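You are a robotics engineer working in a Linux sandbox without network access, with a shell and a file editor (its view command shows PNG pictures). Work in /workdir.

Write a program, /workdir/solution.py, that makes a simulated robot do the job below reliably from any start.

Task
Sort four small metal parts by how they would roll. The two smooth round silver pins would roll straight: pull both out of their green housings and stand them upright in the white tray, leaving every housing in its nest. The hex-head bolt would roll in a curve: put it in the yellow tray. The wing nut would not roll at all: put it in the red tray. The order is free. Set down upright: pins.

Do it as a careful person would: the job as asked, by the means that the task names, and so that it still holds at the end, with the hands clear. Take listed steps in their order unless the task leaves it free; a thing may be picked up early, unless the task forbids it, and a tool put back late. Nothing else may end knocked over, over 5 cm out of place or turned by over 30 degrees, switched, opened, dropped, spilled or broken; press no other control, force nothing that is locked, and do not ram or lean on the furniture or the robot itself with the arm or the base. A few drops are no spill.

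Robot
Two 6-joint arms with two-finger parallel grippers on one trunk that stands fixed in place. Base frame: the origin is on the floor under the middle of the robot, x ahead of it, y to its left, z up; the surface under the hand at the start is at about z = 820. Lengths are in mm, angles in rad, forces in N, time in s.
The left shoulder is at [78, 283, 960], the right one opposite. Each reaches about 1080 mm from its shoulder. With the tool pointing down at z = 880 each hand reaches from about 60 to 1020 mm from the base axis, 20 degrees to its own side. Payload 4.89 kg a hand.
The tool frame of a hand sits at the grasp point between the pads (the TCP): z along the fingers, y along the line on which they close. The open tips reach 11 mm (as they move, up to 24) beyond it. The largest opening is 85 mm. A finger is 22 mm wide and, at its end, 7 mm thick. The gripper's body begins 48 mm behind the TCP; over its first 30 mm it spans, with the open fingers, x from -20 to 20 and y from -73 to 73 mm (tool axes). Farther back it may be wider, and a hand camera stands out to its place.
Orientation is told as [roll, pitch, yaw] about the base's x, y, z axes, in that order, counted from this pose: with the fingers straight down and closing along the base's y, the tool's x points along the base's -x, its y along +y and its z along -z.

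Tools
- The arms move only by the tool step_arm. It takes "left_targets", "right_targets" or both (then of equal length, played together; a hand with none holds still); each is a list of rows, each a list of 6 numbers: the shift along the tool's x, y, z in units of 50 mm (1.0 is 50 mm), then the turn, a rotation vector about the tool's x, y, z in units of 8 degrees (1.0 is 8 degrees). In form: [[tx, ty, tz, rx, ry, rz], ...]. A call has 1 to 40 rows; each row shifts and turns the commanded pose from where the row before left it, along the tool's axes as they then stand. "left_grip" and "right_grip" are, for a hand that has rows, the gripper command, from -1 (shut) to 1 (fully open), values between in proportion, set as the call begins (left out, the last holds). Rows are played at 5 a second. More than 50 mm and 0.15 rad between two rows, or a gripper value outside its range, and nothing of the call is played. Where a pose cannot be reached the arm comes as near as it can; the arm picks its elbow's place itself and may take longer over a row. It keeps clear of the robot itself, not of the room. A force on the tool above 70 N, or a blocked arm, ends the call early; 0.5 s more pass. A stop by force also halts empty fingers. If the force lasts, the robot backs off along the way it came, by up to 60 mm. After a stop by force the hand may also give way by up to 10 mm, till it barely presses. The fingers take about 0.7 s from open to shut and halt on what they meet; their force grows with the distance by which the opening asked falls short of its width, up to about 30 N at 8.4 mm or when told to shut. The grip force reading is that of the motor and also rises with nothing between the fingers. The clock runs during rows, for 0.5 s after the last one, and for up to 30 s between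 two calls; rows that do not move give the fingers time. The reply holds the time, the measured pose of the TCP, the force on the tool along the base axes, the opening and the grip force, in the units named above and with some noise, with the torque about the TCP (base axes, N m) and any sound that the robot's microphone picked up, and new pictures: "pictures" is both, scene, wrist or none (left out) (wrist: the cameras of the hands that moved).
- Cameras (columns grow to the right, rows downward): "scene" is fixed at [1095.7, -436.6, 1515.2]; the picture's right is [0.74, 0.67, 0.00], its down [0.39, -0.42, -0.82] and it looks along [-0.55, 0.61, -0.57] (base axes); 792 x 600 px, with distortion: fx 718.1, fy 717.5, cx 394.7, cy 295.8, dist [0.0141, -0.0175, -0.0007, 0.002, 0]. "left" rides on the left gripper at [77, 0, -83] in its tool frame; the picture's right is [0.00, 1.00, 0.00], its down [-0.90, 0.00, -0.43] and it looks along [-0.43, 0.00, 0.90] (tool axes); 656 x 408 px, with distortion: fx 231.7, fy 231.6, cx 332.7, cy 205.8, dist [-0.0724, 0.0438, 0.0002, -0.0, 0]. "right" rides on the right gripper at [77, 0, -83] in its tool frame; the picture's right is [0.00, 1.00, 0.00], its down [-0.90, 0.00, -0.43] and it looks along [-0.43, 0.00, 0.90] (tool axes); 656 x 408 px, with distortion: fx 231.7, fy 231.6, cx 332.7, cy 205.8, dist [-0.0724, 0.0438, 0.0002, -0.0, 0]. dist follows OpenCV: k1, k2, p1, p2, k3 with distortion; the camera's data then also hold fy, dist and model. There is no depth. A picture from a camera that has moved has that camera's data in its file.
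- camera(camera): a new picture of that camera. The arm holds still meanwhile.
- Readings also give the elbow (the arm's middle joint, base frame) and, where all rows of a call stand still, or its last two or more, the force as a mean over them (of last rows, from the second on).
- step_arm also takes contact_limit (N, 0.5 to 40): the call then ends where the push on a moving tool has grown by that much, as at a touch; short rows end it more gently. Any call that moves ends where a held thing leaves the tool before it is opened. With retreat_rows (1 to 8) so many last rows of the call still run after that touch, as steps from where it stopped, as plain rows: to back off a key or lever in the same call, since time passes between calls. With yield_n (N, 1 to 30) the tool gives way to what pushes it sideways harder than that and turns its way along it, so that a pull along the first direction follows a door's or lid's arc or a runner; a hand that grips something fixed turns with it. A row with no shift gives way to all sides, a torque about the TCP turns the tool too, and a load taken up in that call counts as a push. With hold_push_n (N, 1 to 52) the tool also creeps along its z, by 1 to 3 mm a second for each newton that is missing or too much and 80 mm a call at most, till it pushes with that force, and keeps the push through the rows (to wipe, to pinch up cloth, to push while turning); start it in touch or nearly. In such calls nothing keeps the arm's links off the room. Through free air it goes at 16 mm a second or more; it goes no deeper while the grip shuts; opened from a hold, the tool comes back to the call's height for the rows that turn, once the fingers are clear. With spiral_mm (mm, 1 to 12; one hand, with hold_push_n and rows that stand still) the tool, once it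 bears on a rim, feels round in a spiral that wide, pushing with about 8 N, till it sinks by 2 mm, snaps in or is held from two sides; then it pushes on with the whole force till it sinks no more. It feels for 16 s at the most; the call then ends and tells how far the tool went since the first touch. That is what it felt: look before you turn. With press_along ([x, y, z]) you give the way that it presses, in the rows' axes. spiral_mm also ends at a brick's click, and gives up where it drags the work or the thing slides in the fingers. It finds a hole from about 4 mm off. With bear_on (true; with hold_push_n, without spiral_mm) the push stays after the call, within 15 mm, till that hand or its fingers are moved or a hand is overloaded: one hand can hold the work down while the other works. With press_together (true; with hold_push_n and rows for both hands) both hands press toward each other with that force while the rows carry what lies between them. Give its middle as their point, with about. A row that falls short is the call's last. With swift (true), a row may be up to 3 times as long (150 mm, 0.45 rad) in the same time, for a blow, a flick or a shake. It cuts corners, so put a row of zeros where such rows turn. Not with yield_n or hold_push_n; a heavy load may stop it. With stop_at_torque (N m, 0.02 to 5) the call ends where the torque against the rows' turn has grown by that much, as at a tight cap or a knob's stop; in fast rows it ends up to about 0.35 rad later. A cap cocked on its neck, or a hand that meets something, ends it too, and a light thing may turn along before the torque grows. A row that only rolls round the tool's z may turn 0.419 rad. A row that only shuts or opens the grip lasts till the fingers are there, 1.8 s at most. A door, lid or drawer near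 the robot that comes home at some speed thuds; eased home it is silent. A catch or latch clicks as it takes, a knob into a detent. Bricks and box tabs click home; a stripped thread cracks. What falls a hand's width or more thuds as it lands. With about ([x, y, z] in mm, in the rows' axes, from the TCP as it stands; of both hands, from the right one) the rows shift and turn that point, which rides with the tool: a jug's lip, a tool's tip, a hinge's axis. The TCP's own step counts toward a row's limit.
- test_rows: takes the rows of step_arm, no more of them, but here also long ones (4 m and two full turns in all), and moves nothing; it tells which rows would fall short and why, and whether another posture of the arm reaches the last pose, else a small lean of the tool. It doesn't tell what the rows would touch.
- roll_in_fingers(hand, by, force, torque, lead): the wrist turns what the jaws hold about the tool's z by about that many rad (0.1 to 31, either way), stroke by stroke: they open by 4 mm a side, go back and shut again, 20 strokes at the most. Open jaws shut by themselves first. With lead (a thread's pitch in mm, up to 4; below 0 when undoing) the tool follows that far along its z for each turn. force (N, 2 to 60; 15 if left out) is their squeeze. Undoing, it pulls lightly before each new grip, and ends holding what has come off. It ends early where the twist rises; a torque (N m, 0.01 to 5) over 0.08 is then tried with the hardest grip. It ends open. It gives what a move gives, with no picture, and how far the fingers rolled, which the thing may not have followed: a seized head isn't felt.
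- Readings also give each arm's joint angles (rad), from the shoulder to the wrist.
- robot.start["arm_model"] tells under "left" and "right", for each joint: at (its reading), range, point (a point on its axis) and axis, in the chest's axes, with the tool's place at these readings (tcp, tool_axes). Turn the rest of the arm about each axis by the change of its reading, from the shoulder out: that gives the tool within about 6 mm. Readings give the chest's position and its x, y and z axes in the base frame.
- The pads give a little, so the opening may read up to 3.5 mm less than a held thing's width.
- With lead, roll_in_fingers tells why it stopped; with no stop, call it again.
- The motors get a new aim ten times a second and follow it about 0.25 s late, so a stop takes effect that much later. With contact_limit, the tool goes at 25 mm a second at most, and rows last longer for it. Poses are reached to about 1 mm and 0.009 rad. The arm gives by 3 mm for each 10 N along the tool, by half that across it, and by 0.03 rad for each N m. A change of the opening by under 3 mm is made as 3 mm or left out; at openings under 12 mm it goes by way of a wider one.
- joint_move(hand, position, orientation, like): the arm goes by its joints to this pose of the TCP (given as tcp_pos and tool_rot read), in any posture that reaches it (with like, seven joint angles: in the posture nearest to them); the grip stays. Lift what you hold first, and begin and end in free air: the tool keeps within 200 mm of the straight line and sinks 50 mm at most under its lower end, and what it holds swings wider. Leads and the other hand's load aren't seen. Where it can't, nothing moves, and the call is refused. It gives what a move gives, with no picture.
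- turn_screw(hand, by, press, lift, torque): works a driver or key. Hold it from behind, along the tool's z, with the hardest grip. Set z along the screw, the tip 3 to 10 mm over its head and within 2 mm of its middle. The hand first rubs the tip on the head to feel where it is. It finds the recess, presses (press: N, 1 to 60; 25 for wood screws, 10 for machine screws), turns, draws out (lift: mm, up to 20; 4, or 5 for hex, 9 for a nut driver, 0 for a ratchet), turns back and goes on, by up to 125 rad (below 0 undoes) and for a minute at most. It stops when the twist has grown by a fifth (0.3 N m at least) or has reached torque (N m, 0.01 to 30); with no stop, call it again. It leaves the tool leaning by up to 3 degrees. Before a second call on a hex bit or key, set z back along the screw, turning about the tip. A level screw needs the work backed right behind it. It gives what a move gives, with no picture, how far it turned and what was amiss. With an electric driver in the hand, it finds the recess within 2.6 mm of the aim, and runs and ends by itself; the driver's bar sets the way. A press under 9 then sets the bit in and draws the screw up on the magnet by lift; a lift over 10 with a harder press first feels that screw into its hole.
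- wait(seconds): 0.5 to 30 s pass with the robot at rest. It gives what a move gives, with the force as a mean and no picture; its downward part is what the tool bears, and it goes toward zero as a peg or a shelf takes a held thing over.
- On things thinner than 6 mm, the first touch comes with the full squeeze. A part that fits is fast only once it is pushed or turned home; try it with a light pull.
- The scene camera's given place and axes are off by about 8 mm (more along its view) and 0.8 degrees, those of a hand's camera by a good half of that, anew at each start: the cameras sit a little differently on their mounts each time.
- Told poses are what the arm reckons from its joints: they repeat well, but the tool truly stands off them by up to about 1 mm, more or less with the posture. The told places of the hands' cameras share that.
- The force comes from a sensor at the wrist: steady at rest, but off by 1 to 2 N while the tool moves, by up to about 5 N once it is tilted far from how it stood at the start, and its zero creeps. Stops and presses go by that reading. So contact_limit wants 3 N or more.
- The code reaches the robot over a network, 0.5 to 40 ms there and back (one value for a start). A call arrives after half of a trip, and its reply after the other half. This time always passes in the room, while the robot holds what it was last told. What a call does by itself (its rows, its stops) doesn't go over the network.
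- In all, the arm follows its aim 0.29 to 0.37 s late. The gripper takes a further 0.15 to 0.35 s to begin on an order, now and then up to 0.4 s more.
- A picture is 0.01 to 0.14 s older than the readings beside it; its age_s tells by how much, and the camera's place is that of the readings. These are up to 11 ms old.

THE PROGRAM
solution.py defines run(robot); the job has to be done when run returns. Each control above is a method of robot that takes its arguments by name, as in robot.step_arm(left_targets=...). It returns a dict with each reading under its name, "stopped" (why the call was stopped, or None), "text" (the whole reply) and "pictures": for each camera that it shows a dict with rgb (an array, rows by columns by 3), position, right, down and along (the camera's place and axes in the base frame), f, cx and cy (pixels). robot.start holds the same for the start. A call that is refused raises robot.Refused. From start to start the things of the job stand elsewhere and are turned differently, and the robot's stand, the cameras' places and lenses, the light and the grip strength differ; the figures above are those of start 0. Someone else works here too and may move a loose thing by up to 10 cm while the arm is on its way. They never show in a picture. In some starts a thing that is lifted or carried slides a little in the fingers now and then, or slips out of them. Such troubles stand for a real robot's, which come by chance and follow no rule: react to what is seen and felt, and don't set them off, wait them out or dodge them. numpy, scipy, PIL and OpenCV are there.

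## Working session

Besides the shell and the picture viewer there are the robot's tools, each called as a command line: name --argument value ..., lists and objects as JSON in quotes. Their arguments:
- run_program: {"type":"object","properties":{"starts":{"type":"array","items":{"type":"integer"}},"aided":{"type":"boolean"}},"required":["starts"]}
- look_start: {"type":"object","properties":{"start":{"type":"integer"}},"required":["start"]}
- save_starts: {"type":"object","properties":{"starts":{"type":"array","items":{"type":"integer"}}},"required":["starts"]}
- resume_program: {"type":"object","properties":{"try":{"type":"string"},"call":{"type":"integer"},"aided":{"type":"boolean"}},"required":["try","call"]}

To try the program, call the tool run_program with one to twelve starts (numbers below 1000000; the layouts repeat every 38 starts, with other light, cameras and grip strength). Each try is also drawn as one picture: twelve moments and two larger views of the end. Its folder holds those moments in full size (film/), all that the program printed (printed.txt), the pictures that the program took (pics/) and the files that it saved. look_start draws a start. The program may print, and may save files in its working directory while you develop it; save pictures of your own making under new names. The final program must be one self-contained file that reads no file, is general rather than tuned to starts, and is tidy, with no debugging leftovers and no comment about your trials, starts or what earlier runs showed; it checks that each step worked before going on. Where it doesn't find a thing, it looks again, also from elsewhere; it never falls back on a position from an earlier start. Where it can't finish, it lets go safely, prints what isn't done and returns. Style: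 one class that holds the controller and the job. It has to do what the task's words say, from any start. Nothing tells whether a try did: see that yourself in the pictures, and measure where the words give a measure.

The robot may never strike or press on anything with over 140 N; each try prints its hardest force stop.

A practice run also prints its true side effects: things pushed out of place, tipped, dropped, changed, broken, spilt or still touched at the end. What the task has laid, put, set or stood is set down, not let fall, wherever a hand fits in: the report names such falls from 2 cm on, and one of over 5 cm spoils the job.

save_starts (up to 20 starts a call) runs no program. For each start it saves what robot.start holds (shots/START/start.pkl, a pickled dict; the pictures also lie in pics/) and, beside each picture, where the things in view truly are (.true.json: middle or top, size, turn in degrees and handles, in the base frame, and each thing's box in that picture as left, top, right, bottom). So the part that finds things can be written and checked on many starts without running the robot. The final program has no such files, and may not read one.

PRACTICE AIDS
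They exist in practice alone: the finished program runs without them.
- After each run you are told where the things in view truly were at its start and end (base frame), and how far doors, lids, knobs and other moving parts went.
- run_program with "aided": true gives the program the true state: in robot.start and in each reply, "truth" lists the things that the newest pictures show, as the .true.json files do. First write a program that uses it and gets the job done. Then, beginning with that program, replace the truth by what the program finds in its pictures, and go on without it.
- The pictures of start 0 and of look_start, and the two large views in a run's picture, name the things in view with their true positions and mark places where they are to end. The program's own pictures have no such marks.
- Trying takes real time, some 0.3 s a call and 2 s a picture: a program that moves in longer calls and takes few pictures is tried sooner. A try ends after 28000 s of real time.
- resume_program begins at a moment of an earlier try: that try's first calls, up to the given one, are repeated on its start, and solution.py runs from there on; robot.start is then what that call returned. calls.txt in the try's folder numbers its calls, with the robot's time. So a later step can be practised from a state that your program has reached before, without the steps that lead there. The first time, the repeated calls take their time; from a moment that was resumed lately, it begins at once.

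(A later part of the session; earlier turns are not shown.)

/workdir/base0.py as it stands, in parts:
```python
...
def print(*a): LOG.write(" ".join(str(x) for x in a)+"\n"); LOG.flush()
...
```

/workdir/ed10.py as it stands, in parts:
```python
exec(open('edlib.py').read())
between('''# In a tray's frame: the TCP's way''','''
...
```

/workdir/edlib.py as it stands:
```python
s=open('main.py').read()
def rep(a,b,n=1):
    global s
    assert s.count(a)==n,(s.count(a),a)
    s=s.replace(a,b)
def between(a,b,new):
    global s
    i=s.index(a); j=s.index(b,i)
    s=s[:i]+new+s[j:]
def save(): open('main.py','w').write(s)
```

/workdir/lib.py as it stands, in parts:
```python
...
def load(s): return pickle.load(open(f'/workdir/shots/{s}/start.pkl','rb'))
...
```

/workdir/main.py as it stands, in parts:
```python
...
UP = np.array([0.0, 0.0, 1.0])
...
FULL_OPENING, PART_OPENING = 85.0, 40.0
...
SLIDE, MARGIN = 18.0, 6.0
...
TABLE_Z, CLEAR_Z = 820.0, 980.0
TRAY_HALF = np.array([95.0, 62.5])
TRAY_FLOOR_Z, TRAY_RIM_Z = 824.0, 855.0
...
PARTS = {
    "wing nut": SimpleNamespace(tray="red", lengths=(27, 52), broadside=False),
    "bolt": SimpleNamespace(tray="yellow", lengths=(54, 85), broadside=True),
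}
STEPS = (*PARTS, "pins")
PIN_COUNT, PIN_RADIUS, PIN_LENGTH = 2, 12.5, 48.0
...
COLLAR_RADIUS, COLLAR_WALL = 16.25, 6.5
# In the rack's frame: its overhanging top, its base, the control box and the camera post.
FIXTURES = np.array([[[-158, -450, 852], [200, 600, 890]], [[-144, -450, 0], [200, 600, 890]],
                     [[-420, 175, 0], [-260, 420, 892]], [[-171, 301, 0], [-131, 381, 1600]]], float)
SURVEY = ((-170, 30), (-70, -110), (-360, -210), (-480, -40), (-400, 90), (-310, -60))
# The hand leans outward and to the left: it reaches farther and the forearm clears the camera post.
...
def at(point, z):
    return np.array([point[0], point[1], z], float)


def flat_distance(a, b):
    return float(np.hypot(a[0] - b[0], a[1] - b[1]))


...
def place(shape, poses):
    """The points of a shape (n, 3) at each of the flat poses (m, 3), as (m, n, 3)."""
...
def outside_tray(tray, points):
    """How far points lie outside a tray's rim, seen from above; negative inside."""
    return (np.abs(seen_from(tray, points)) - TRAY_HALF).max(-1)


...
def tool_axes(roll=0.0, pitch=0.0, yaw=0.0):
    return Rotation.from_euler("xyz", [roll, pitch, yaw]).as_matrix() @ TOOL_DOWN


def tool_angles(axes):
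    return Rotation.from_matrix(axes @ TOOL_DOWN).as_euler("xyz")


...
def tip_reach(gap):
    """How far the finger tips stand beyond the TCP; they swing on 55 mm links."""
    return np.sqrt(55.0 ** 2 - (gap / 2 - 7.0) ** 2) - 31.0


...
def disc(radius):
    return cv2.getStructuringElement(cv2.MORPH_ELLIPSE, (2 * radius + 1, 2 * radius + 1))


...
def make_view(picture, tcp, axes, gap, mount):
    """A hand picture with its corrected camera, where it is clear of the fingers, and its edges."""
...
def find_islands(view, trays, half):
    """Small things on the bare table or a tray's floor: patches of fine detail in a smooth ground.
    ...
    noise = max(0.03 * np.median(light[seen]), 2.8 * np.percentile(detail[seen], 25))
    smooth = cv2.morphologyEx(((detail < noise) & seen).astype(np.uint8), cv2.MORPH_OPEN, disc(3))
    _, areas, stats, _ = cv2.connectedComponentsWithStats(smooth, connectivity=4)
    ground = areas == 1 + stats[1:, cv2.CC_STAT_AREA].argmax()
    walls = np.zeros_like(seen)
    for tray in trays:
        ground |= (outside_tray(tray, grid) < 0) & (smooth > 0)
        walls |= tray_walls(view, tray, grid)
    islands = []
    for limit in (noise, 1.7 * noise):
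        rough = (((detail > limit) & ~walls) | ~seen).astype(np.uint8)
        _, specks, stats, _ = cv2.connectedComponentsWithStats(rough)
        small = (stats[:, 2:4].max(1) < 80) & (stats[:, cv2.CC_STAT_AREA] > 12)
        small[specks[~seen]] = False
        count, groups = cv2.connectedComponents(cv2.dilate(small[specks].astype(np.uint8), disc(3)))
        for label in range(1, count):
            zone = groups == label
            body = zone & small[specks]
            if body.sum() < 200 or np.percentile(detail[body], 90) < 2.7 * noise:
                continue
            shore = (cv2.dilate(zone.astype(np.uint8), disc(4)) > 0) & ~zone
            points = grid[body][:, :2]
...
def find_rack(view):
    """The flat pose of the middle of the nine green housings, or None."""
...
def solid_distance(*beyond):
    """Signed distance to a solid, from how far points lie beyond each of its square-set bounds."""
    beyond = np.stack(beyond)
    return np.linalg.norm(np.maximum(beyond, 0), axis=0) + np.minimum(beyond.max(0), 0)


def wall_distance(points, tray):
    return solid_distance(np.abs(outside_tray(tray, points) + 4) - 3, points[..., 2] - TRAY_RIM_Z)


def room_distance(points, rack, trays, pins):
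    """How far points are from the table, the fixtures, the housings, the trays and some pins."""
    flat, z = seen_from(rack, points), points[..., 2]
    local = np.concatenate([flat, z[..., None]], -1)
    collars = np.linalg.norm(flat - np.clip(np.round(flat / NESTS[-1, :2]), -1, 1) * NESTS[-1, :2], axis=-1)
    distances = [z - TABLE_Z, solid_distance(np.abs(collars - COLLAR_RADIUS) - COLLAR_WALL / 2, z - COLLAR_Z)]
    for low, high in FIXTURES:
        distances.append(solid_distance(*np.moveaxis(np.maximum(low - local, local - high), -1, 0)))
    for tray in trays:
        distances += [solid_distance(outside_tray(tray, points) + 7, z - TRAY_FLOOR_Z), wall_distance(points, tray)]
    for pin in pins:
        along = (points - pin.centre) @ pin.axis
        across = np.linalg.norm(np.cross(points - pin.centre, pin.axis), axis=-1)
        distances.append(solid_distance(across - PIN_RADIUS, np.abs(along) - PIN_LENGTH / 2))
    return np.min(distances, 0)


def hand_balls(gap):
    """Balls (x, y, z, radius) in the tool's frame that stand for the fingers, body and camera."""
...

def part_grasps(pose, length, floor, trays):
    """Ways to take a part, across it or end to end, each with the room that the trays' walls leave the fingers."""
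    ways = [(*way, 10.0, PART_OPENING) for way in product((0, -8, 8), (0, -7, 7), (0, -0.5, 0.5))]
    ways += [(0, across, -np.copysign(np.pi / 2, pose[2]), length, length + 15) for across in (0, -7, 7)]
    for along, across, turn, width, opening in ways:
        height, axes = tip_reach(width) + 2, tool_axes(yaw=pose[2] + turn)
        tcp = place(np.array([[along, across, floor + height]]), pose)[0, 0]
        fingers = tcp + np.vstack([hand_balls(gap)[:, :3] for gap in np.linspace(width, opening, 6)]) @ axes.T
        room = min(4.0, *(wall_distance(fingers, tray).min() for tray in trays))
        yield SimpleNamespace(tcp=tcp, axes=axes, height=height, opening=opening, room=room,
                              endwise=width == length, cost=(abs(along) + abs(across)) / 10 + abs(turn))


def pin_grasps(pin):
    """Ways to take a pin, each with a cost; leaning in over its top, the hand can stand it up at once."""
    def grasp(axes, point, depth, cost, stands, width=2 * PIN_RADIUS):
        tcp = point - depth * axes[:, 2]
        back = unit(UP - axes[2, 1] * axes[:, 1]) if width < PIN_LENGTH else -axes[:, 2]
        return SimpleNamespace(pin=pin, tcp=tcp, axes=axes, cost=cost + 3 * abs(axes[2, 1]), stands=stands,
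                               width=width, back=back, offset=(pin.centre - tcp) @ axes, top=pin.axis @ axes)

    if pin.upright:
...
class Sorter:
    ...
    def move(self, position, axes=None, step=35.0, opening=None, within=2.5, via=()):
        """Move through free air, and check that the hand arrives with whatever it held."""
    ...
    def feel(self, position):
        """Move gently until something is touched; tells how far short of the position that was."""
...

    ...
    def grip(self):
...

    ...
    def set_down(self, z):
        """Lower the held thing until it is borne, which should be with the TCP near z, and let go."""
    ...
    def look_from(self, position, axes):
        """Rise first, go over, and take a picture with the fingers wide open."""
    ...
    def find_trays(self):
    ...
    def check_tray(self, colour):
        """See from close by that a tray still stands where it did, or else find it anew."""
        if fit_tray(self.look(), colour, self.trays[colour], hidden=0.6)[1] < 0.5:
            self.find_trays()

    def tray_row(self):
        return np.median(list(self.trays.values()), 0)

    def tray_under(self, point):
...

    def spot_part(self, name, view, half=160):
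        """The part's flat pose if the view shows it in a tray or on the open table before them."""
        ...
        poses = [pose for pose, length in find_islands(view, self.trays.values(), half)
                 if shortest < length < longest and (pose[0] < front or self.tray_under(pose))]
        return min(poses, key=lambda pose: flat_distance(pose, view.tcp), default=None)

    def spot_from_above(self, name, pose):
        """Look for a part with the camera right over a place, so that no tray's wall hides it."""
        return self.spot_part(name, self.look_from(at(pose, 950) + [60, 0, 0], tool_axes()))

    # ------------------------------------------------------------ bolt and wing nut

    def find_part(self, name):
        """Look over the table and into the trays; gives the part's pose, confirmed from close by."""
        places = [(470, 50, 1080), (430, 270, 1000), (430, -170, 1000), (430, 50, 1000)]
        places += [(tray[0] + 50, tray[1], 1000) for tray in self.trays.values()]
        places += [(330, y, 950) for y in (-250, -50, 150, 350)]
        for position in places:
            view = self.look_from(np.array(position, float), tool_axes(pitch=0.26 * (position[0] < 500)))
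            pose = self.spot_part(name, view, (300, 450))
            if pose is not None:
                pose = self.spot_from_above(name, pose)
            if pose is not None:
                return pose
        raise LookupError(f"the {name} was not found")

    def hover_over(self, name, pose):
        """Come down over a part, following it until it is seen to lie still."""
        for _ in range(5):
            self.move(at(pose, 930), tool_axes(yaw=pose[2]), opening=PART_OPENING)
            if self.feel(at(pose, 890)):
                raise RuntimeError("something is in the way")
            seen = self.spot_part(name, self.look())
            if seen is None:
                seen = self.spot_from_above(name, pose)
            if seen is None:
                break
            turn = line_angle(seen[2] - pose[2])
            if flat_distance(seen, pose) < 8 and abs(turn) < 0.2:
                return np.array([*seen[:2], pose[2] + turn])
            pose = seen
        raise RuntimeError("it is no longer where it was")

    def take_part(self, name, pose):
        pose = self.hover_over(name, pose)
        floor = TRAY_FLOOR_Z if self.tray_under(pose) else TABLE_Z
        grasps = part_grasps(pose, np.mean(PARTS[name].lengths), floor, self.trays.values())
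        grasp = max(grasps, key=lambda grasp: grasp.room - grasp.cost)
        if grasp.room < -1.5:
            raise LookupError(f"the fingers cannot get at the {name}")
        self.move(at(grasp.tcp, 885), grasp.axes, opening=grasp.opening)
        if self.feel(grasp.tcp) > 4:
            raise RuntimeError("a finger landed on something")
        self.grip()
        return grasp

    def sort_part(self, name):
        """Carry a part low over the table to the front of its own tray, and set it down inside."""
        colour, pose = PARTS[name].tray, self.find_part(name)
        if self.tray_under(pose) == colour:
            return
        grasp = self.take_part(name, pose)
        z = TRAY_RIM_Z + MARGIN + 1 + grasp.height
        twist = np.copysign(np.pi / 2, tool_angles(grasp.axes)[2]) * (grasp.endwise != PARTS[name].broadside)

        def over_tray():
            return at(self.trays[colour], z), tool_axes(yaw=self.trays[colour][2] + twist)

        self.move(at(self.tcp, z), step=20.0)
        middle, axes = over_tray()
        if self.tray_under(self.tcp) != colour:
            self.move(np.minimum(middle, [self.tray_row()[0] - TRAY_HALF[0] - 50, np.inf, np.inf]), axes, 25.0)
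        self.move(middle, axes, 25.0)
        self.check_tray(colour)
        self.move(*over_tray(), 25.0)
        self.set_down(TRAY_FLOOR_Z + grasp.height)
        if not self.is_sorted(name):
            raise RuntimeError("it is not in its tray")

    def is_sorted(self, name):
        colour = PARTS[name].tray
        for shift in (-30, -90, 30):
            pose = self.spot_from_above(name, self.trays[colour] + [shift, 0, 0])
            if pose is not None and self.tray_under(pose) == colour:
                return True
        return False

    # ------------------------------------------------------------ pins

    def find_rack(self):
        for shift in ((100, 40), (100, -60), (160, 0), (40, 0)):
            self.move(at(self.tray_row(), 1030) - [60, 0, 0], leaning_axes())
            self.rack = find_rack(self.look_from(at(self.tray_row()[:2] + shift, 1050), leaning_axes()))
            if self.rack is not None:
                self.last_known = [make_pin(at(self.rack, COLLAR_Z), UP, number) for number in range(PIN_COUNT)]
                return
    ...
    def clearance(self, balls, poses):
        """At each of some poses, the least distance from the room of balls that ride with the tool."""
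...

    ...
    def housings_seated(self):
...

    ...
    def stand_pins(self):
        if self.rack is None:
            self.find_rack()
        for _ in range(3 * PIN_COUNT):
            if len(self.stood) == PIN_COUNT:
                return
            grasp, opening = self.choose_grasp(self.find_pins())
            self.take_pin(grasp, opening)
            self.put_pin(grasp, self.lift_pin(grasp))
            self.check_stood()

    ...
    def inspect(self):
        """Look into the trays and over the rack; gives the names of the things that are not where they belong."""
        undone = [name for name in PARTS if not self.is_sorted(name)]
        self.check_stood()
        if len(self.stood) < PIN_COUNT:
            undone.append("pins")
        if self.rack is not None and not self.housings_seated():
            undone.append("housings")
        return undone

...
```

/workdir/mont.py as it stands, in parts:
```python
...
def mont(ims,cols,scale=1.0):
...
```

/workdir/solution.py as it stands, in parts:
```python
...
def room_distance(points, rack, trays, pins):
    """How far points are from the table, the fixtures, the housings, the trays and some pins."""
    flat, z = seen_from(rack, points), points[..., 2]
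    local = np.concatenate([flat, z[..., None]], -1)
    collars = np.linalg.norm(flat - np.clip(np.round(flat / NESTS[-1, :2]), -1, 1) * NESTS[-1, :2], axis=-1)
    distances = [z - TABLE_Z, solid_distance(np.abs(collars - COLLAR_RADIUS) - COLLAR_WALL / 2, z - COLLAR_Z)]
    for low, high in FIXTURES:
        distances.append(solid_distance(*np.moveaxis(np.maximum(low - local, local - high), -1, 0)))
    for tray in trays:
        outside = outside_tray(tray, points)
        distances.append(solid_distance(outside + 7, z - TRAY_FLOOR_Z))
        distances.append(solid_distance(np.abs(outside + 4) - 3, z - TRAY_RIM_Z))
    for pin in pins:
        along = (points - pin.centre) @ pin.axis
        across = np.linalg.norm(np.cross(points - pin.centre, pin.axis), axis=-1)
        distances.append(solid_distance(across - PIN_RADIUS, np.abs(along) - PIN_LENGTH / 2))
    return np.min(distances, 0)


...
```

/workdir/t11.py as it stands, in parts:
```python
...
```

View /workdir/m.png

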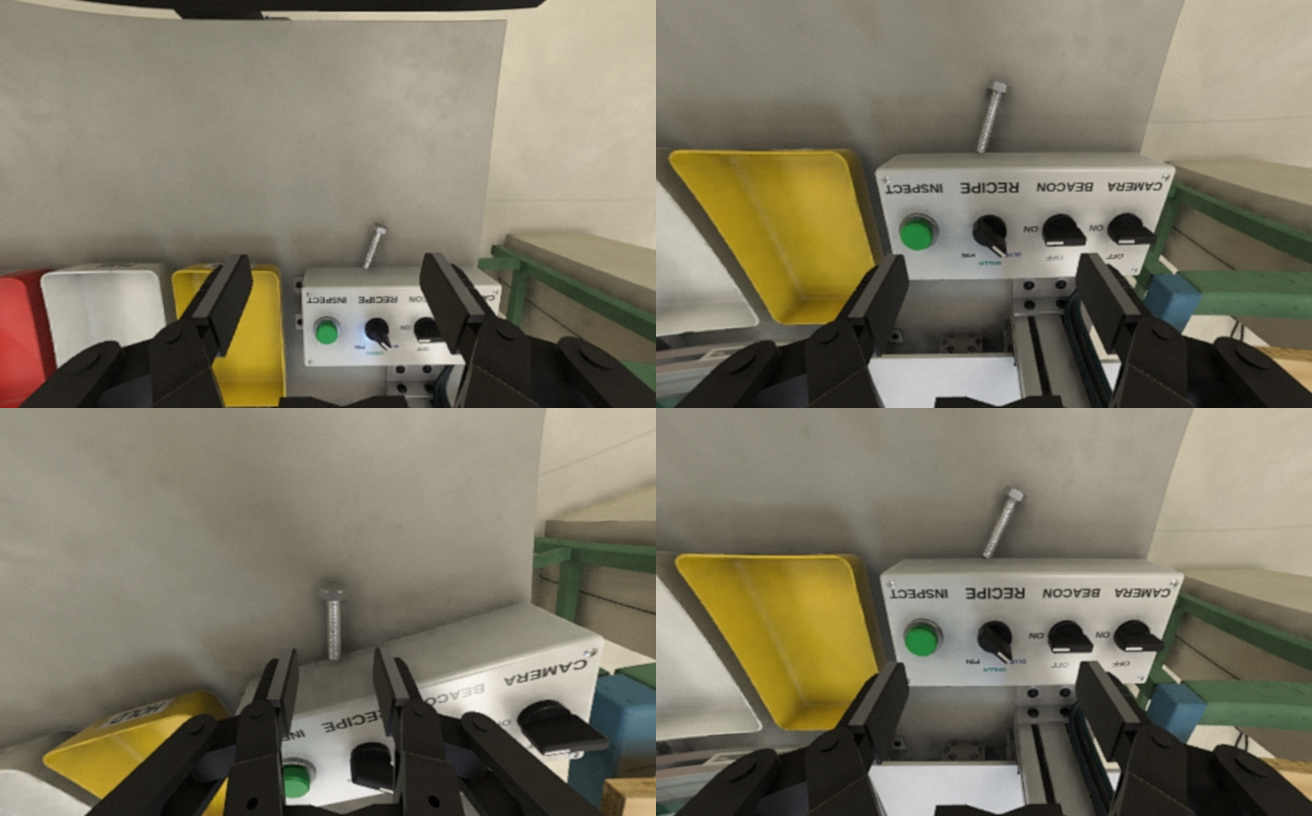

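```bash
cd /workdir && python3 - <<'E'
import json,glob
for s in (2103,2104,2106,2109,2112,2117,2118):
    d=f'/workdir/shots/{s%38}'
    T={}
    for f in glob.glob(d+'/pics/*.true.json'):
        j=json.load(open(f)); j=j if isinstance(j,list) else j.get('things',j)
        for t in j: T[t['name']]=t
    print(s,s%38,[(n,T[n].get('centre'),T[n].get('yaw')) for n in ('bolt','wing nut','hold tray') if n in T])
E
grep -m2 LOOK runs/028_start2104/log.txt | cut -c1-300; grep -m4 "find_tray " runs/028_start2104/log.txt
```

```text
2103 13 [('bolt', [353.0, 208.0, 829.0], -33.0), ('wing nut', [398.0, 46.0, 830.0], -112.0), ('hold tray', [590.0, 245.0, 837.0], -90.0)]
2104 14 [('bolt', [325.0, 130.0, 829.0], -40.0), ('wing nut', [335.0, -21.0, 830.0], 24.0), ('hold tray', [498.0, 151.0, 837.0], 87.0)]
2106 16 [('bolt', [357.0, 82.0, 829.0], 171.0), ('wing nut', [305.0, -77.0, 830.0], -63.0), ('hold tray', [523.0, 165.0, 839.0], -105.0)]
2109 19 [('bolt', [454.0, 354.0, 829.0], -163.0), ('wing nut', [305.0, -51.0, 830.0], -178.0), ('hold tray', [571.0, 208.0, 839.0], 81.0)]
2112 22 [('bolt', [459.0, 274.0, 829.0], -4.0), ('wing nut', [433.0, -56.0, 830.0], 172.0), ('hold tray', [590.0, 145.0, 837.0], -90.0)]
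2117 27 [('bolt', [476.0, 318.0, 829.0], -19.0), ('wing nut', [455.0, -34.0, 830.0], 157.0), ('hold tray', [590.0, 145.0, 837.0], -90.0)]
2118 28 [('bolt', [296.0, 186.0, 829.0], 171.0), ('wing nut', [345.0, -99.0, 830.0], 110.0), ('hold tray', [590.0, 145.0, 837.0], -90.0)]
LOOK 0 JOB/prepare/look_from [(' pin', [871.0, 129.0, 911.0], -90.0, 0), (' pin', [972.0, 129.0, 911.0], -90.0, 0), ('bolt', [325.0, 130.0, 829.0], -40.0, 0), (' nut', [335.0, -21.0, 830.0], 24.0, 0)]
LOOK 1 JOB/find_trays/look_from [(' pin', [871.0, 129.0, 911.0], -90.0, 0), (' pin', [972.0, 129.0, 911.0], -90.0, 0), ('bolt', [325.0, 130.0, 829.0], -40.0, 0), (' nut', [335.0, -21.0, 830.0], 24.0, 0)]
    find_tray ('white', array([591. ,   4.8,   0. ]))
    find_tray ('yellow', array([499. , 149.8,  -0. ]))
    find_tray ('red', array([ 591. , -134.2,   -0. ]))
    find_tray ('white', array([591.5,   4.5,   0. ]))
```

```bash
cd /workdir && python3 - <<'E'
import json,glob
for s in range(38):
    T={}
    for f in glob.glob(f'/workdir/shots/{s}/pics/*.true.json'):
        j=json.load(open(f)); j=j if isinstance(j,list) else j.get('things',j)
        for t in j: T[t['name']]=t
    p=T['reject tray']['centre']; p=[p[0],p[1]+140]
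    print(s,p,' '.join('%s(%d,%d,%d)'%(n[:4],T[n]['centre'][0]-p[0],T[n]['centre'][1]-p[1],T[n]['yaw']) for n in ('bolt','wing nut','hold tray') if n in T and (n!='hold tray' or abs(T[n]['centre'][0]-p[0])>2)))
E
ls runs | sed 's/.*start//' | awk '{print $1%38}' | sort -nu | tr '\n' ' '
```

```text
0 [590.0, 55.0] bolt(-211,302,-175) wing(-270,-41,31) hold(-59,153,-93)
1 [590.0, -95.0] bolt(-276,254,-103) wing(-252,-98,-11)
2 [590.0, 55.0] bolt(-166,-95,80) wing(-215,-100,-118)
3 [590.0, 55.0] bolt(-179,166,112) wing(-242,-78,110)
4 [590.0, 5.0] bolt(-168,212,77) wing(-184,-23,120)
5 [553.0, -1.0] bolt(-176,176,121) wing(-218,-11,-131) hold(37,146,-90)
6 [590.0, 5.0] bolt(-220,52,88) wing(-160,-108,19) hold(18,162,-90)
7 [590.0, 5.0] bolt(-342,-40,114) wing(-254,-75,-156)
8 [617.0, 4.0] bolt(-212,169,9) wing(-213,-56,130) hold(-27,141,-90)
9 [590.0, 5.0] bolt(-325,-32,52) wing(-184,-40,-160)
10 [590.0, 5.0] bolt(-211,9,89) wing(-161,-35,-77)
11 [590.0, 55.0] bolt(-222,-141,-124) wing(-264,-81,-149)
12 [590.0, 55.0] bolt(-211,182,105) wing(-261,-117,140)
13 [590.0, 105.0] bolt(-237,103,-33) wing(-192,-59,-112)
14 [590.0, 5.0] bolt(-265,125,-40) wing(-255,-26,24) hold(-92,146,87)
15 [590.0, -45.0] bolt(-262,89,32) wing(-140,-93,-179)
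16 [590.0, 5.0] bolt(-233,77,171) wing(-285,-82,-63) hold(-67,160,-105)
17 [590.0, 5.0] bolt(-249,215,37) wing(-277,-116,-142)
18 [640.0, 55.0] bolt(-145,119,110) wing(-196,-124,4)
19 [590.0, 55.0] bolt(-136,299,-163) wing(-285,-106,-178) hold(-19,153,81)
20 [590.0, -45.0] bolt(-282,110,-28) wing(-199,-67,-38)
21 [590.0, 55.0] bolt(-344,138,-112) wing(-185,-50,1)
22 [590.0, 5.0] bolt(-131,269,-4) wing(-157,-61,172)
23 [590.0, 5.0] bolt(-247,32,159) wing(-246,-64,-46)
24 [590.0, 55.0] bolt(-335,-104,-60) wing(-240,-106,2)
25 [590.0, 55.0] bolt(-339,11,117) wing(-214,-30,141)
26 [590.0, -45.0] bolt(-247,-70,-87) wing(-176,-38,-31)
27 [590.0, 5.0] bolt(-114,313,-19) wing(-135,-39,157)
28 [590.0, 5.0] bolt(-294,181,171) wing(-245,-104,110)
29 [590.0, -45.0] bolt(-147,247,-84) wing(-177,-42,15) hold(-24,165,-90)
30 [590.0, 5.0] bolt(-301,-112,-6) wing(-209,-35,-15) hold(-152,205,13)
31 [590.0, 5.0] bolt(-331,-39,69) wing(-181,-42,-119)
32 [590.0, 5.0] bolt(-153,257,-47) wing(-205,-34,-24)
33 [590.0, 5.0] bolt(-230,254,-41) wing(-126,-98,-89)
34 [590.0, 5.0] bolt(-263,22,-13) wing(-266,-64,-98)
35 [590.0, 5.0] bolt(-238,195,114) wing(-193,-17,107)
36 [590.0, 5.0] bolt(-201,-13,37) wing(-232,-81,24)
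37 [590.0, -45.0] bolt(-152,-155,-119) wing(-245,-73,-39)
0 1 2 3 4 5 6 7 8 9 10 11 12 13 14 15 16 17 18 19 20 21 22 23 24 25 26 27 28 29 30 36 37 
```

```bash
cd /workdir && cat t16.py; cat mkds.py | head -30; ls runs/*/log.pkl | wc -l; du -sh runs; nproc; cat > t42.py <<'E'
import pickle,cv2,numpy as np
from main import *
V=pickle.load(open('runs/031_start2117/log.pkl','rb'))
def view(v): return make_view(dict(v['pic'],rgb=cv2.imdecode(v['pic']['rgb'],1)),v['tcp'],tool_axes(*v['rot']),v['gap'],v['M'])
def ray(w,px,z):
    p=cv2.undistortPoints(np.array([[px]],float),np.array([[w.focal[0],0,w.centre[0]],[0,w.focal[1],w.centre[1]],[0,0,1]]),w.dist)[0,0]
    d=np.array([*p,1])@w.frame; return w.eye+d*(z-w.eye[2])/d[2]
w=view(V[73]); w2=view(V[72])
print(ray(w,(330,153),820),ray(w,(240,153),820))
for z in (860,870,880): print(z,ray(w,(221,170),z).round(),ray(w2,(302,281),z).round(),'|',ray(w,(243,279),z).round(),ray(w2,(306,364),z).round(),'|',ray(w,(518,167),z).round(),ray(w2,(500,283),z).round())
E
python3 t42.py; grep -h find_rack runs/*/log.txt | sort | uniq -c | sort -rn | head -5
```

```text
from t11 import *
def tpin(t):
    y,ti=np.radians(t['yaw']-90),np.radians(t['tilt']); return make_pin(np.array(t['centre']),np.array([np.cos(y)*np.sin(ti),np.sin(y)*np.sin(ti),np.cos(ti)]))
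def crop(v,c,pins=(),h=45,k=4):
    p=project(v,np.array(c,float)); M=np.array([[k,0,k*(h-p[0])],[0,k,k*(h-p[1])]])
    im=cv2.warpAffine(v.rgb[...,::-1].astype(np.uint8),M,(2*h*k,2*h*k),flags=cv2.INTER_CUBIC)
    for pin,col in pins:
        for q in project(v,pin_outline(v.eye,pin.centre[None],pin.axis[None])[0][0]): cv2.circle(im,tuple(int(x) for x in M@[*q,1]),1,col,-1)
    return im
if __name__=='__main__':
    ims=[]
    for pat,c in(('009_start46',(664,36,836)),('009_start53',(515,-14,836)),('009_start40',(626,54,836))):
      for L in runs(pat):
        S=[l for l in L if abs(l['tcp'][2]-970)<2 and l['rot'][1]>.5 and flat_distance(l['tcp'],np.array(c)-70*heading(HEADING))<100]
        S=[l for l in S if any(np.linalg.norm(np.array(t.get('centre',[0,0,0]))-c)<3 for t in l['truth'])][:2]+[l for l in L if abs(l['tcp'][2]-1030)<2 and l['tcp'][0]<600 and any(np.linalg.norm(np.array(t.get('centre',[0,0,0]))-c)<3 for t in l['truth'])][1:4:2]
        for l in S:
            t=[t for t in l['truth'] if 'alum' in t['name'] and np.linalg.norm(np.array(t['centre'])-c)<3][0]
            ims.append(crop(V(l),c,[(tpin(t),(0,0,255))]))
    cv2.imwrite('v/m1.png',mont(ims,4,1))
from t16 import *
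D=[]
for pat in ('007_*','009_*','01[0-9]_*'):
  for L in runs(pat):
    run=L[0]['run']; n=4 if run.startswith('007') else 6
    idx=[i for i,l in enumerate(L) if abs(l['tcp'][2]-1030)<3 and l['rot'][1]>.5]
    if len(idx)<2*n: continue
    sets=[idx[i:i+n] for i in range(0,len(idx)-n+1,n)]; seen=[]
    for k,s in enumerate(sets[1:],1):
        end=sets[k+1][0] if k+1<len(sets) else len(L)
        T={tuple(t['centre']):t for i in s for t in L[i]['truth'] or [] if 'alum' in t['name']}
        after=L[s[-1]+1:end]; close=[l for l in after if l['tag'].startswith('look_from') and l['rot'][1]>.5 and l['tcp'][2]<975 and abs(l['tcp'][2]-965)>2]
        trays=(close[0] if close else L[s[0]])['trays']
        if n==4:
            trays=dict(trays)
            for t in L[s[1]]['truth']:
                c={'pass tray':'white','hold tray':'yellow','reject tray':'red'}.get(t['name'])
                if c and 'centre' in t: trays[c]=np.array([*t['centre'][:2],np.radians(t['yaw']+90)])
        P=[t for c,t in T.items() if abs(c[2]-911)>1 and all(np.linalg.norm(np.array(c)-q)>3 for q in seen) and c[2]!=872]
        P=[t for i,t in enumerate(P) if all(np.linalg.norm(np.array(t['centre'])-u['centre'])>12 for u in P[i+1:])]
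        if not P: continue
        seen+=[np.array(t['centre']) for t in P]
        D.append(dict(run=run[1:3]+run[9:],ref=[L[i] for i in sets[0]],now=[L[i] for i in s],close=close,trays=trays,trays0=L[sets[0][0]]['trays'],rack=L[s[0]]['rack'],new=P,all=list(T.values())))
pickle.dump(D,open('ds.pkl','wb')); print(len(D),sum(len(d['new']) for d in D))
94
7.0G	runs
2
[507.57947066 314.75427329 820.        ] [505.80174064 233.34238257 820.        ]
860 [510. 232. 860.] [505. 233. 860.] | [617. 230. 860.] [616. 234. 860.] | [511. 460. 860.] [511. 457. 860.]
870 [507. 237. 870.] [500. 235. 870.] | [608. 235. 870.] [606. 235. 870.] | [508. 451. 870.] [505. 449. 870.]
880 [504. 242. 880.] [494. 236. 880.] | [599. 240. 880.] [596. 237. 880.] | [505. 443. 880.] [499. 441. 880.]
      4 LOOK 2 JOB/find_rack/look_from [(' pin', [921.0, 179.0, 911.0], -90.0, 0), (' pin', [1022.0, 179.0, 911.0], -90.0, 0), ('bolt', [495.0, 174.0, 829.0], 110.0, 0), (' nut', [444.0, -69.0, 830.0], 4.0, 0)]
      2 LOOK 2 JOB/find_rack/look_from [(' pin', [871.0, 79.0, 911.0], -90.0, 0), (' pin', [972.0, 79.0, 911.0], -90.0, 0), ('bolt', [308.0, 65.0, 829.0], -28.0, 0), (' nut', [391.0, -112.0, 830.0], -38.0, 0)]
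      2 LOOK 2 JOB/find_rack/look_from [(' pin', [871.0, 29.0, 911.0], -90.0, 0), (' pin', [972.0, 29.0, 911.0], -90.0, 0), ('bolt', [314.0, 159.0, 829.0], -103.0, 0), (' nut', [338.0, -193.0, 830.0], -11.0, 0)]
      2 LOOK 2 JOB/find_rack/look_from [(' pin', [871.0, 229.0, 911.0], -90.0, 0), (' pin', [972.0, 229.0, 911.0], -90.0, 0), ('bolt', [353.0, 208.0, 829.0], -33.0, 0), (' nut', [398.0, 46.0, 830.0], -112.0, 0)]
      2 LOOK 2 JOB/find_rack/look_from [(' pin', [871.0, 179.0, 911.0], -90.0, 0), (' pin', [972.0, 179.0, 911.0], -90.0, 0), ('bolt', [424.0, -40.0, 829.0], 80.0, 0), (' nut', [375.0, -45.0, 830.0], -118.0, 0)]
```

```bash
cd /workdir && cat > ed11.py <<'E'
exec(open('edlib.py').read())
rep('''# In the rack's frame: its overhanging top, its base, the control box and the camera post.
FIXTURES = np.array([[[-158, -450, 852], [200, 600, 890]], [[-144, -450, 0], [200, 600, 890]],
                     [[-420, 175, 0], [-260, 420, 892]], [[-171, 301, 0], [-131, 381, 1600]]], float)
''','''# In the rack's frame: its overhanging top, its base, the control box, its switches and the camera post.
FIXTURES = np.array([[[-158, -450, 852], [200, 600, 890]], [[-144, -450, 0], [200, 600, 890]],
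                     [[-366, 178, 0], [-255, 415, 864]], [[-345, 188, 0], [-285, 405, 896]],
                     [[-171, 301, 0], [-131, 381, 1600]]], float)
''')
between('''def wall_distance(points, tray):''','''def room_distance(''','')
rep('''        distances += [solid_distance(outside_tray(tray, points) + 7, z - TRAY_FLOOR_Z), wall_distance(points, tray)]
''','''        outside = outside_tray(tray, points)
        distances.append(solid_distance(outside + 7, z - TRAY_FLOOR_Z))
        distances.append(solid_distance(np.abs(outside + 4) - 3, z - TRAY_RIM_Z))
''')
between('''def part_grasps(''','''def pin_grasps(''','''def part_grasps(pose, length, floor):
    """Ways to take a part from above, across it or end to end, each with a cost."""
    ways = [(*way, 10.0, PART_OPENING) for way in product((0, -8, 8), (0, -7, 7), (0, -0.4, 0.4))]
    ways += [(0, across, -np.copysign(np.pi / 2, pose[2]), length, length + 15) for across in (0, -7, 7)]
    for along, across, turn, width, opening in ways:
        height = tip_reach(width) + 2
        yield SimpleNamespace(tcp=place(np.array([[along, across, floor + height]]), pose)[0, 0], height=height,
                              axes=tool_axes(yaw=pose[2] + turn), width=width, opening=opening,
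                              endwise=width == length, cost=(abs(along) + abs(across)) / 10 + abs(turn))


''')
between('''    def spot_from_above(self''','''    # ------------------------------------------------------------ bolt and wing nut''','''    def spot_near(self, name, place):
        """Look for a part from close by: from right over a place, where no wall hides it, then from either side."""
        for shift in (60, 0, 110):
            pose = self.spot_part(name, self.look_from(at(place, 950) + [shift, 0, 0], tool_axes()))
            if pose is not None:
                return pose
        return None

''')
rep('pose = self.spot_from_above(name, pose)','pose = self.spot_near(name, pose)')
rep('seen = self.spot_from_above(name, pose)','seen = self.spot_near(name, pose)')
between('''    def take_part(self''','''    # ------------------------------------------------------------ pins''','''    def take_part(self, name, pose):
        """Grip a part in the way that leaves the fingers room; gives that grasp."""
        def room(grasp):
            fingers = np.vstack([hand_balls(gap) for gap in np.linspace(grasp.width, grasp.opening, 6)])
            return min(5.0, *self.clearance(fingers, [(grasp.tcp + 3 * UP, grasp.axes)]))

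        pose = self.hover_over(name, pose)
        grasps = part_grasps(pose, np.mean(PARTS[name].lengths), TRAY_FLOOR_Z if self.tray_under(pose) else TABLE_Z)
        grasp = max(grasps, key=lambda grasp: room(grasp) - grasp.cost)
        if room(grasp) < -1:
            raise LookupError(f"the fingers cannot get at the {name}")
        self.move(at(grasp.tcp, 885), grasp.axes, opening=grasp.opening)
        if self.feel(grasp.tcp) > 4:
            raise RuntimeError("a finger landed on something")
        self.grip()
        return grasp

    def sort_part(self, name):
        """Carry a part low over the table to the front of its own tray, and set it down inside."""
        colour, pose = PARTS[name].tray, self.find_part(name)
        if self.tray_under(pose) == colour:
            return
        grasp = self.take_part(name, pose)
        z = TRAY_RIM_Z + MARGIN + 1 + grasp.height
        turn = np.copysign(np.pi / 2, tool_angles(grasp.axes)[2])
        axes = tool_axes(yaw=turn if grasp.endwise != PARTS[name].broadside else 0.0)
        front = np.minimum(at(self.trays[colour], z), [self.tray_row()[0] - TRAY_HALF[0] - 50, np.inf, np.inf])
        self.move(at(self.tcp, z), step=20.0)
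        self.move(front, axes, 25.0)
        self.move(at(self.trays[colour], z), axes, 25.0)
        self.check_tray(colour)
        self.move(at(self.trays[colour], z), axes, 25.0)
        self.set_down(TRAY_FLOOR_Z + grasp.height)
        if not self.is_sorted(name):
            raise RuntimeError("it is not in its tray")

    def is_sorted(self, name):
        colour = PARTS[name].tray
        pose = self.spot_near(name, self.trays[colour] - [30, 0, 0])
        return pose is not None and self.tray_under(pose) == colour

''')
rep('''        if self.rack is None:
            self.find_rack()
        for _ in range(3 * PIN_COUNT):''','''        for _ in range(3 * PIN_COUNT):''')
rep('''                self.find_trays()
                for name in STEPS:''','''                self.find_trays()
                if self.rack is None:
                    self.find_rack()
                for name in STEPS:''')
rep('''        if self.rack is not None and not self.housings_seated():''','''        if not self.housings_seated():''')
save()
E
python3 ed11.py
cat > mkparts.py <<'E'
import pickle,glob,numpy as np
D=[]
for f in sorted(glob.glob('runs/*/log.pkl')):
    try: V=pickle.load(open(f,'rb'))
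    except Exception as e: continue
    seen=set()
    for i,v in enumerate(V):
        if not isinstance(v,dict) or not v.get('truth') or len(v.get('trays',{}))<3: continue
        if not any(k in v['tag'] for k in ('find_part','hover_over','is_sorted','look_into','spot_from')): continue
        key=(tuple((v['tcp']/15).round()),tuple(tuple(t['centre']) for t in v['truth'] if t['name'] in('bolt','wing nut')))
        if key in seen: continue
        seen.add(key); v=dict(v,src=f.split('/')[1],i=i); v['truth']=[t for t in v['truth'] if t['name'] in('bolt','wing nut')]; D.append(v)
print(len(D)); rng=np.random.default_rng(0)
keep=[v for v in D if v['src'].endswith('2117') or rng.random()<1500/len(D)]
pickle.dump(keep,open('parts.pkl','wb')); print(len(keep))
E
python3 mkparts.py
```

```text
2117
1512
```

```bash
cd /workdir && cp main.py mainB.py && python3 - <<'E'
s=open('mainB.py').read()
a='''    islands = []
    for limit in (noise, 1.7 * noise):
        rough = (((detail > limit) & ~walls) | ~seen).astype(np.uint8)
'''
b='''    islands = []
    for limit in (noise, 1.7 * noise):
        # Long straight edges across the table belong to the furniture.
        lines = cv2.morphologyEx((detail > limit).astype(np.uint8), cv2.MORPH_OPEN, np.ones((95, 1), np.uint8))
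        rough = (((detail > limit) & ~walls & (cv2.dilate(lines, disc(2)) == 0)) | ~seen).astype(np.uint8)
'''
assert a in s
open('mainB.py','w').write(s.replace(a,b))
E
cat > t43.py <<'E'
import pickle,cv2,numpy as np,sys,importlib
cv2.setNumThreads(1)
m=importlib.import_module(sys.argv[1]); out=[]
for v in pickle.load(open('parts.pkl','rb')):
    w=m.make_view(dict(v['pic'],rgb=cv2.imdecode(v['pic']['rgb'],1)),v['tcp'],m.tool_axes(*v['rot']),v['gap'],v['M'])
    wide=v['tcp'][2]>990 or v['rot'][1]>.1
    I=m.find_islands(w,v['trays'].values(),(300,450) if wide else 160)
    front=np.median(list(v['trays'].values()),0)[0]-95
    I=[(p,l) for p,l in I if p[0]<front or any(m.outside_tray(t,p)<0 for t in v['trays'].values())]
    r={}
    for n in m.PARTS:
        a,b=m.PARTS[n].lengths; P=[p for p,l in I if a<l<b]; T=[t for t in v['truth'] if t['name']==n]
        hit=[p for p in P if T and m.flat_distance(p,T[0]['centre'])<(25 if wide else 12)]
        vis=bool(T) and (wide or m.flat_distance(T[0]['centre'],v['tcp'])<100)
        r[n]=(vis,bool(hit),[p[:2].round().tolist() for p in P if not any(p is h for h in hit)],T[0]['centre'] if T else None)
    out.append((v['src'],v['i'],wide,r))
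pickle.dump(out,open(sys.argv[1]+'.res','wb'))
E
(python3 t43.py main & python3 t43.py mainB; wait); cat > t44.py <<'E'
import pickle,sys
A,B=(pickle.load(open(n+'.res','rb')) for n in sys.argv[1:3])
for R in (A,B):
  for wide in (0,1):
    X=[x for s,i,w,r in R if w==wide for x in r.values()]
    print('wide',wide,'vis',sum(x[0] for x in X),'hit',sum(x[0] and x[1] for x in X),'false',sum(len(x[2]) for x in X))
for a,b in zip(A,B):
    for n in a[3]:
        x,y=a[3][n],b[3][n]
        if x[0] and x[1]!=y[1] and not a[2]: print(a[0],a[1],n,'gain' if y[1] else 'LOSS',x[3])
        if len(y[2])>len(x[2]): print(a[0],a[1],a[2],n,'FALSE',y[2],x[3])
E
python3 t44.py main mainB | head -70
```

```text
wide 0 vis 594 hit 511 false 47
wide 1 vis 1864 hit 577 false 77
wide 0 vis 594 hit 520 false 45
wide 1 vis 1864 hit 589 false 79
027_start2102 78 True bolt FALSE [[515.0, 180.0]] [487.0, 177.0, 844.0]
028_start2105 49 True wing nut FALSE [[487.0, 7.0]] [601.0, -186.0, 834.0]
028_start2105 71 False wing nut FALSE [[486.0, 15.0]] [489.0, -186.0, 830.0]
028_start2105 71 bolt LOSS [490.0, 17.0, 845.0]
028_start2105 109 True wing nut FALSE [[484.0, 7.0]] [501.0, -265.0, 830.0]
028_start2106 158 True wing nut FALSE [[448.0, 147.0]] [452.0, -155.0, 831.0]
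029_start2109 100 True bolt FALSE [[496.0, 264.0]] [470.0, -113.0, 828.0]
029_start2109 107 True bolt FALSE [[494.0, 261.0]] [470.0, -113.0, 828.0]
029_start2110 221 True bolt FALSE [[494.0, -453.0]] [445.0, -240.0, 826.0]
030_start2111 312 bolt gain [524.0, 211.0, 830.0]
030_start2111 369 bolt gain [540.0, 215.0, 830.0]
030_start2111 371 bolt gain [540.0, 215.0, 830.0]
030_start2111 460 bolt gain [544.0, 217.0, 830.0]
030_start2112 204 bolt gain [531.0, 139.0, 831.0]
030_start2112 216 bolt gain [546.0, 141.0, 831.0]
030_start2112 381 bolt gain [546.0, 142.0, 831.0]
030_start2112 383 bolt gain [546.0, 142.0, 831.0]
030_start2113 26 True wing nut FALSE [[487.0, 178.0]] [588.0, -134.0, 834.0]
031_start2117 73 bolt gain [476.0, 318.0, 829.0]
031_start2117 80 bolt gain [477.0, 324.0, 828.0]
```

```bash
cd /workdir && python3 - <<'E'
import pickle
B=pickle.load(open('mainB.res','rb'))
for s,i,w,r in B:
    prop=any(x[3] and x[3][2]>840 for x in r.values())
    for n,x in r.items():
        if x[2] and not w and not prop: print(s,i,n,'FALSE',x[2],{k[:4]:v[3] for k,v in r.items()})
print()
for s,i,w,r in B:
    prop=any(x[3] and x[3][2]>840 for x in r.values())
    for n,x in r.items():
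        if x[0] and not x[1] and not w and not prop and not s.startswith('030'): print(s,i,n,'MISS',x[3])
E
```

```text
027_start2102 53 bolt FALSE [[592.0, -85.0]] {'wing': [583.0, -85.0, 834.0], 'bolt': [466.0, -135.0, 826.0]}

006_start30 4 wing nut MISS [381.0, -30.0, 830.0]
027_start2101 35 wing nut MISS [588.0, -86.0, 834.0]
027_start2101 37 wing nut MISS [588.0, -86.0, 834.0]
027_start2101 57 wing nut MISS [588.0, -86.0, 834.0]
027_start2101 102 wing nut MISS [475.0, -115.0, 825.0]
028_start2104 17 wing nut MISS [413.0, -51.0, 830.0]
029_start2107 146 bolt MISS [429.0, -153.0, 826.0]
029_start2108 230 wing nut MISS [543.0, -96.0, 830.0]
029_start2108 236 wing nut MISS [543.0, -96.0, 830.0]
031_start2115 5 wing nut MISS [357.0, -53.0, 830.0]
031_start2116 66 wing nut MISS [391.0, -181.0, 830.0]
031_start2118 21 wing nut MISS [651.0, -94.0, 834.0]
031_start2118 81 bolt MISS [538.0, 132.0, 832.0]
```

```bash
cd /workdir && cat > t45.py <<'E'
import pickle,cv2,numpy as np
import mainB as m
from mont import mont
want={('006_start30',4),('027_start2101',35),('028_start2104',17),('031_start2115',5),('031_start2116',66),('027_start2102',53),('029_start2108',230),('031_start2118',81)}
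ims=[]
for v in pickle.load(open('parts.pkl','rb')):
    if (v['src'],v['i']) in want:
        w=m.make_view(dict(v['pic'],rgb=cv2.imdecode(v['pic']['rgb'],1)),v['tcp'],m.tool_axes(*v['rot']),v['gap'],v['M'])
        print(v['src'],v['i'],v['tag'][-30:],v['tcp'],[(p[:2].round(),round(l)) for p,l in m.find_islands(w,v['trays'].values(),160)])
        ims.append(w.rgb[20:300,180:500,::-1].astype(np.uint8))
cv2.imwrite('m.png',mont(ims,4,1))
E
python3 t45.py
```

```text
006_start30 4 hover_over/look [381.2 -31.1 890.1] [(array([ 288., -105.]), 60), (array([378., -30.]), 25)]
027_start2101 35 rted/spot_from_above/look_from [620.3 -86.1 950. ] [(array([576., -96.]), 79)]
027_start2102 53 JOB/take_part/hover_over [ 466.6 -134.4  889.7] [(array([ 468., -136.]), 59), (array([592., -85.]), 56)]
028_start2104 17 JOB/take_part/hover_over [335.5 -21.6 889.9] []
029_start2108 230 rted/spot_from_above/look_from [613.4 -81.9 950.6] [(array([652., -71.]), 73)]
031_start2115 5 sort_part/take_part/hover_over [375.1  24.5 889.9] []
031_start2116 66 sort_part/take_part/hover_over [ 343.8 -114.   890. ] [(array([ 344., -116.]), 59)]
031_start2118 81 part/spot_from_above/look_from [593.5 132.8 950.3] [(array([531., 128.]), 94)]
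```

View /workdir/m.png

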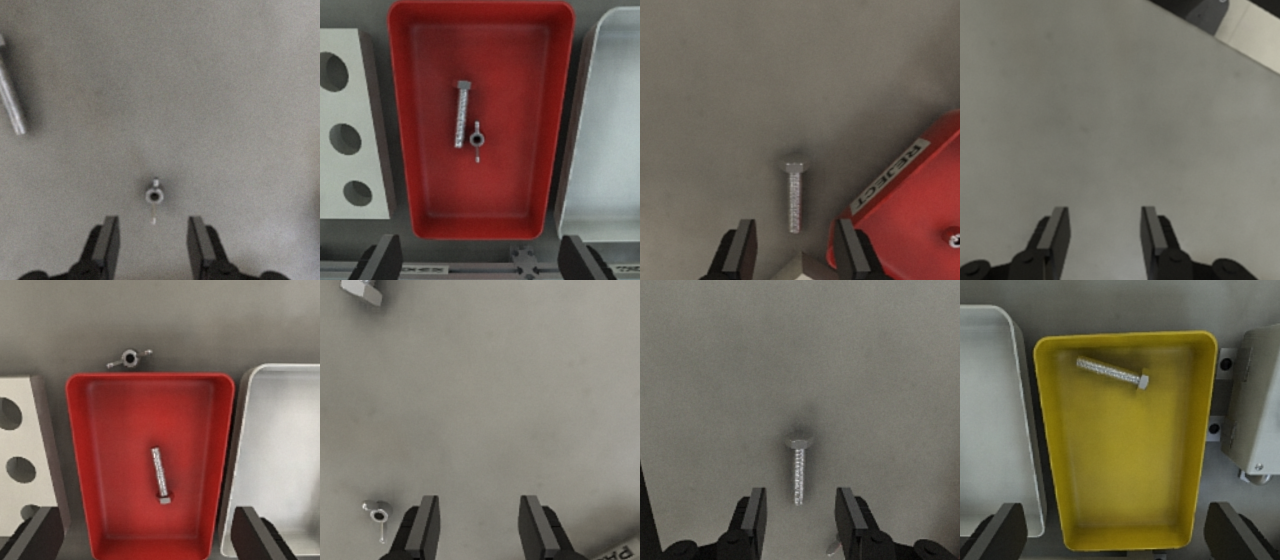

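```bash
cd /workdir && cat > ed12.py <<'E'
exec(open('edlib.py').read())
rep('''        rough = (((detail > limit) & ~walls) | ~seen).astype(np.uint8)
''','''        # Long straight edges across the table belong to the furniture.
        lines = cv2.morphologyEx((detail > limit).astype(np.uint8), cv2.MORPH_OPEN, np.ones((95, 1), np.uint8))
        rough = (((detail > limit) & ~walls & (cv2.dilate(lines, disc(2)) == 0)) | ~seen).astype(np.uint8)
''')
save()
E
python3 ed12.py; awk 'length>120{print FILENAME": "FNR}' main.py; python3 -m pyflakes main.py 2>/dev/null; python3 -c "import main"; cp main.py main_v5.py; cp main.py solution.py; wc -l solution.py; python3 -c "print([4028+k for k in (27,33,30,22,19,29,2,15,14,18,16,0)], 4028%38)"
```

```text
1187 solution.py
[4055, 4061, 4058, 4050, 4047, 4057, 4030, 4043, 4042, 4046, 4044, 4028] 0
```

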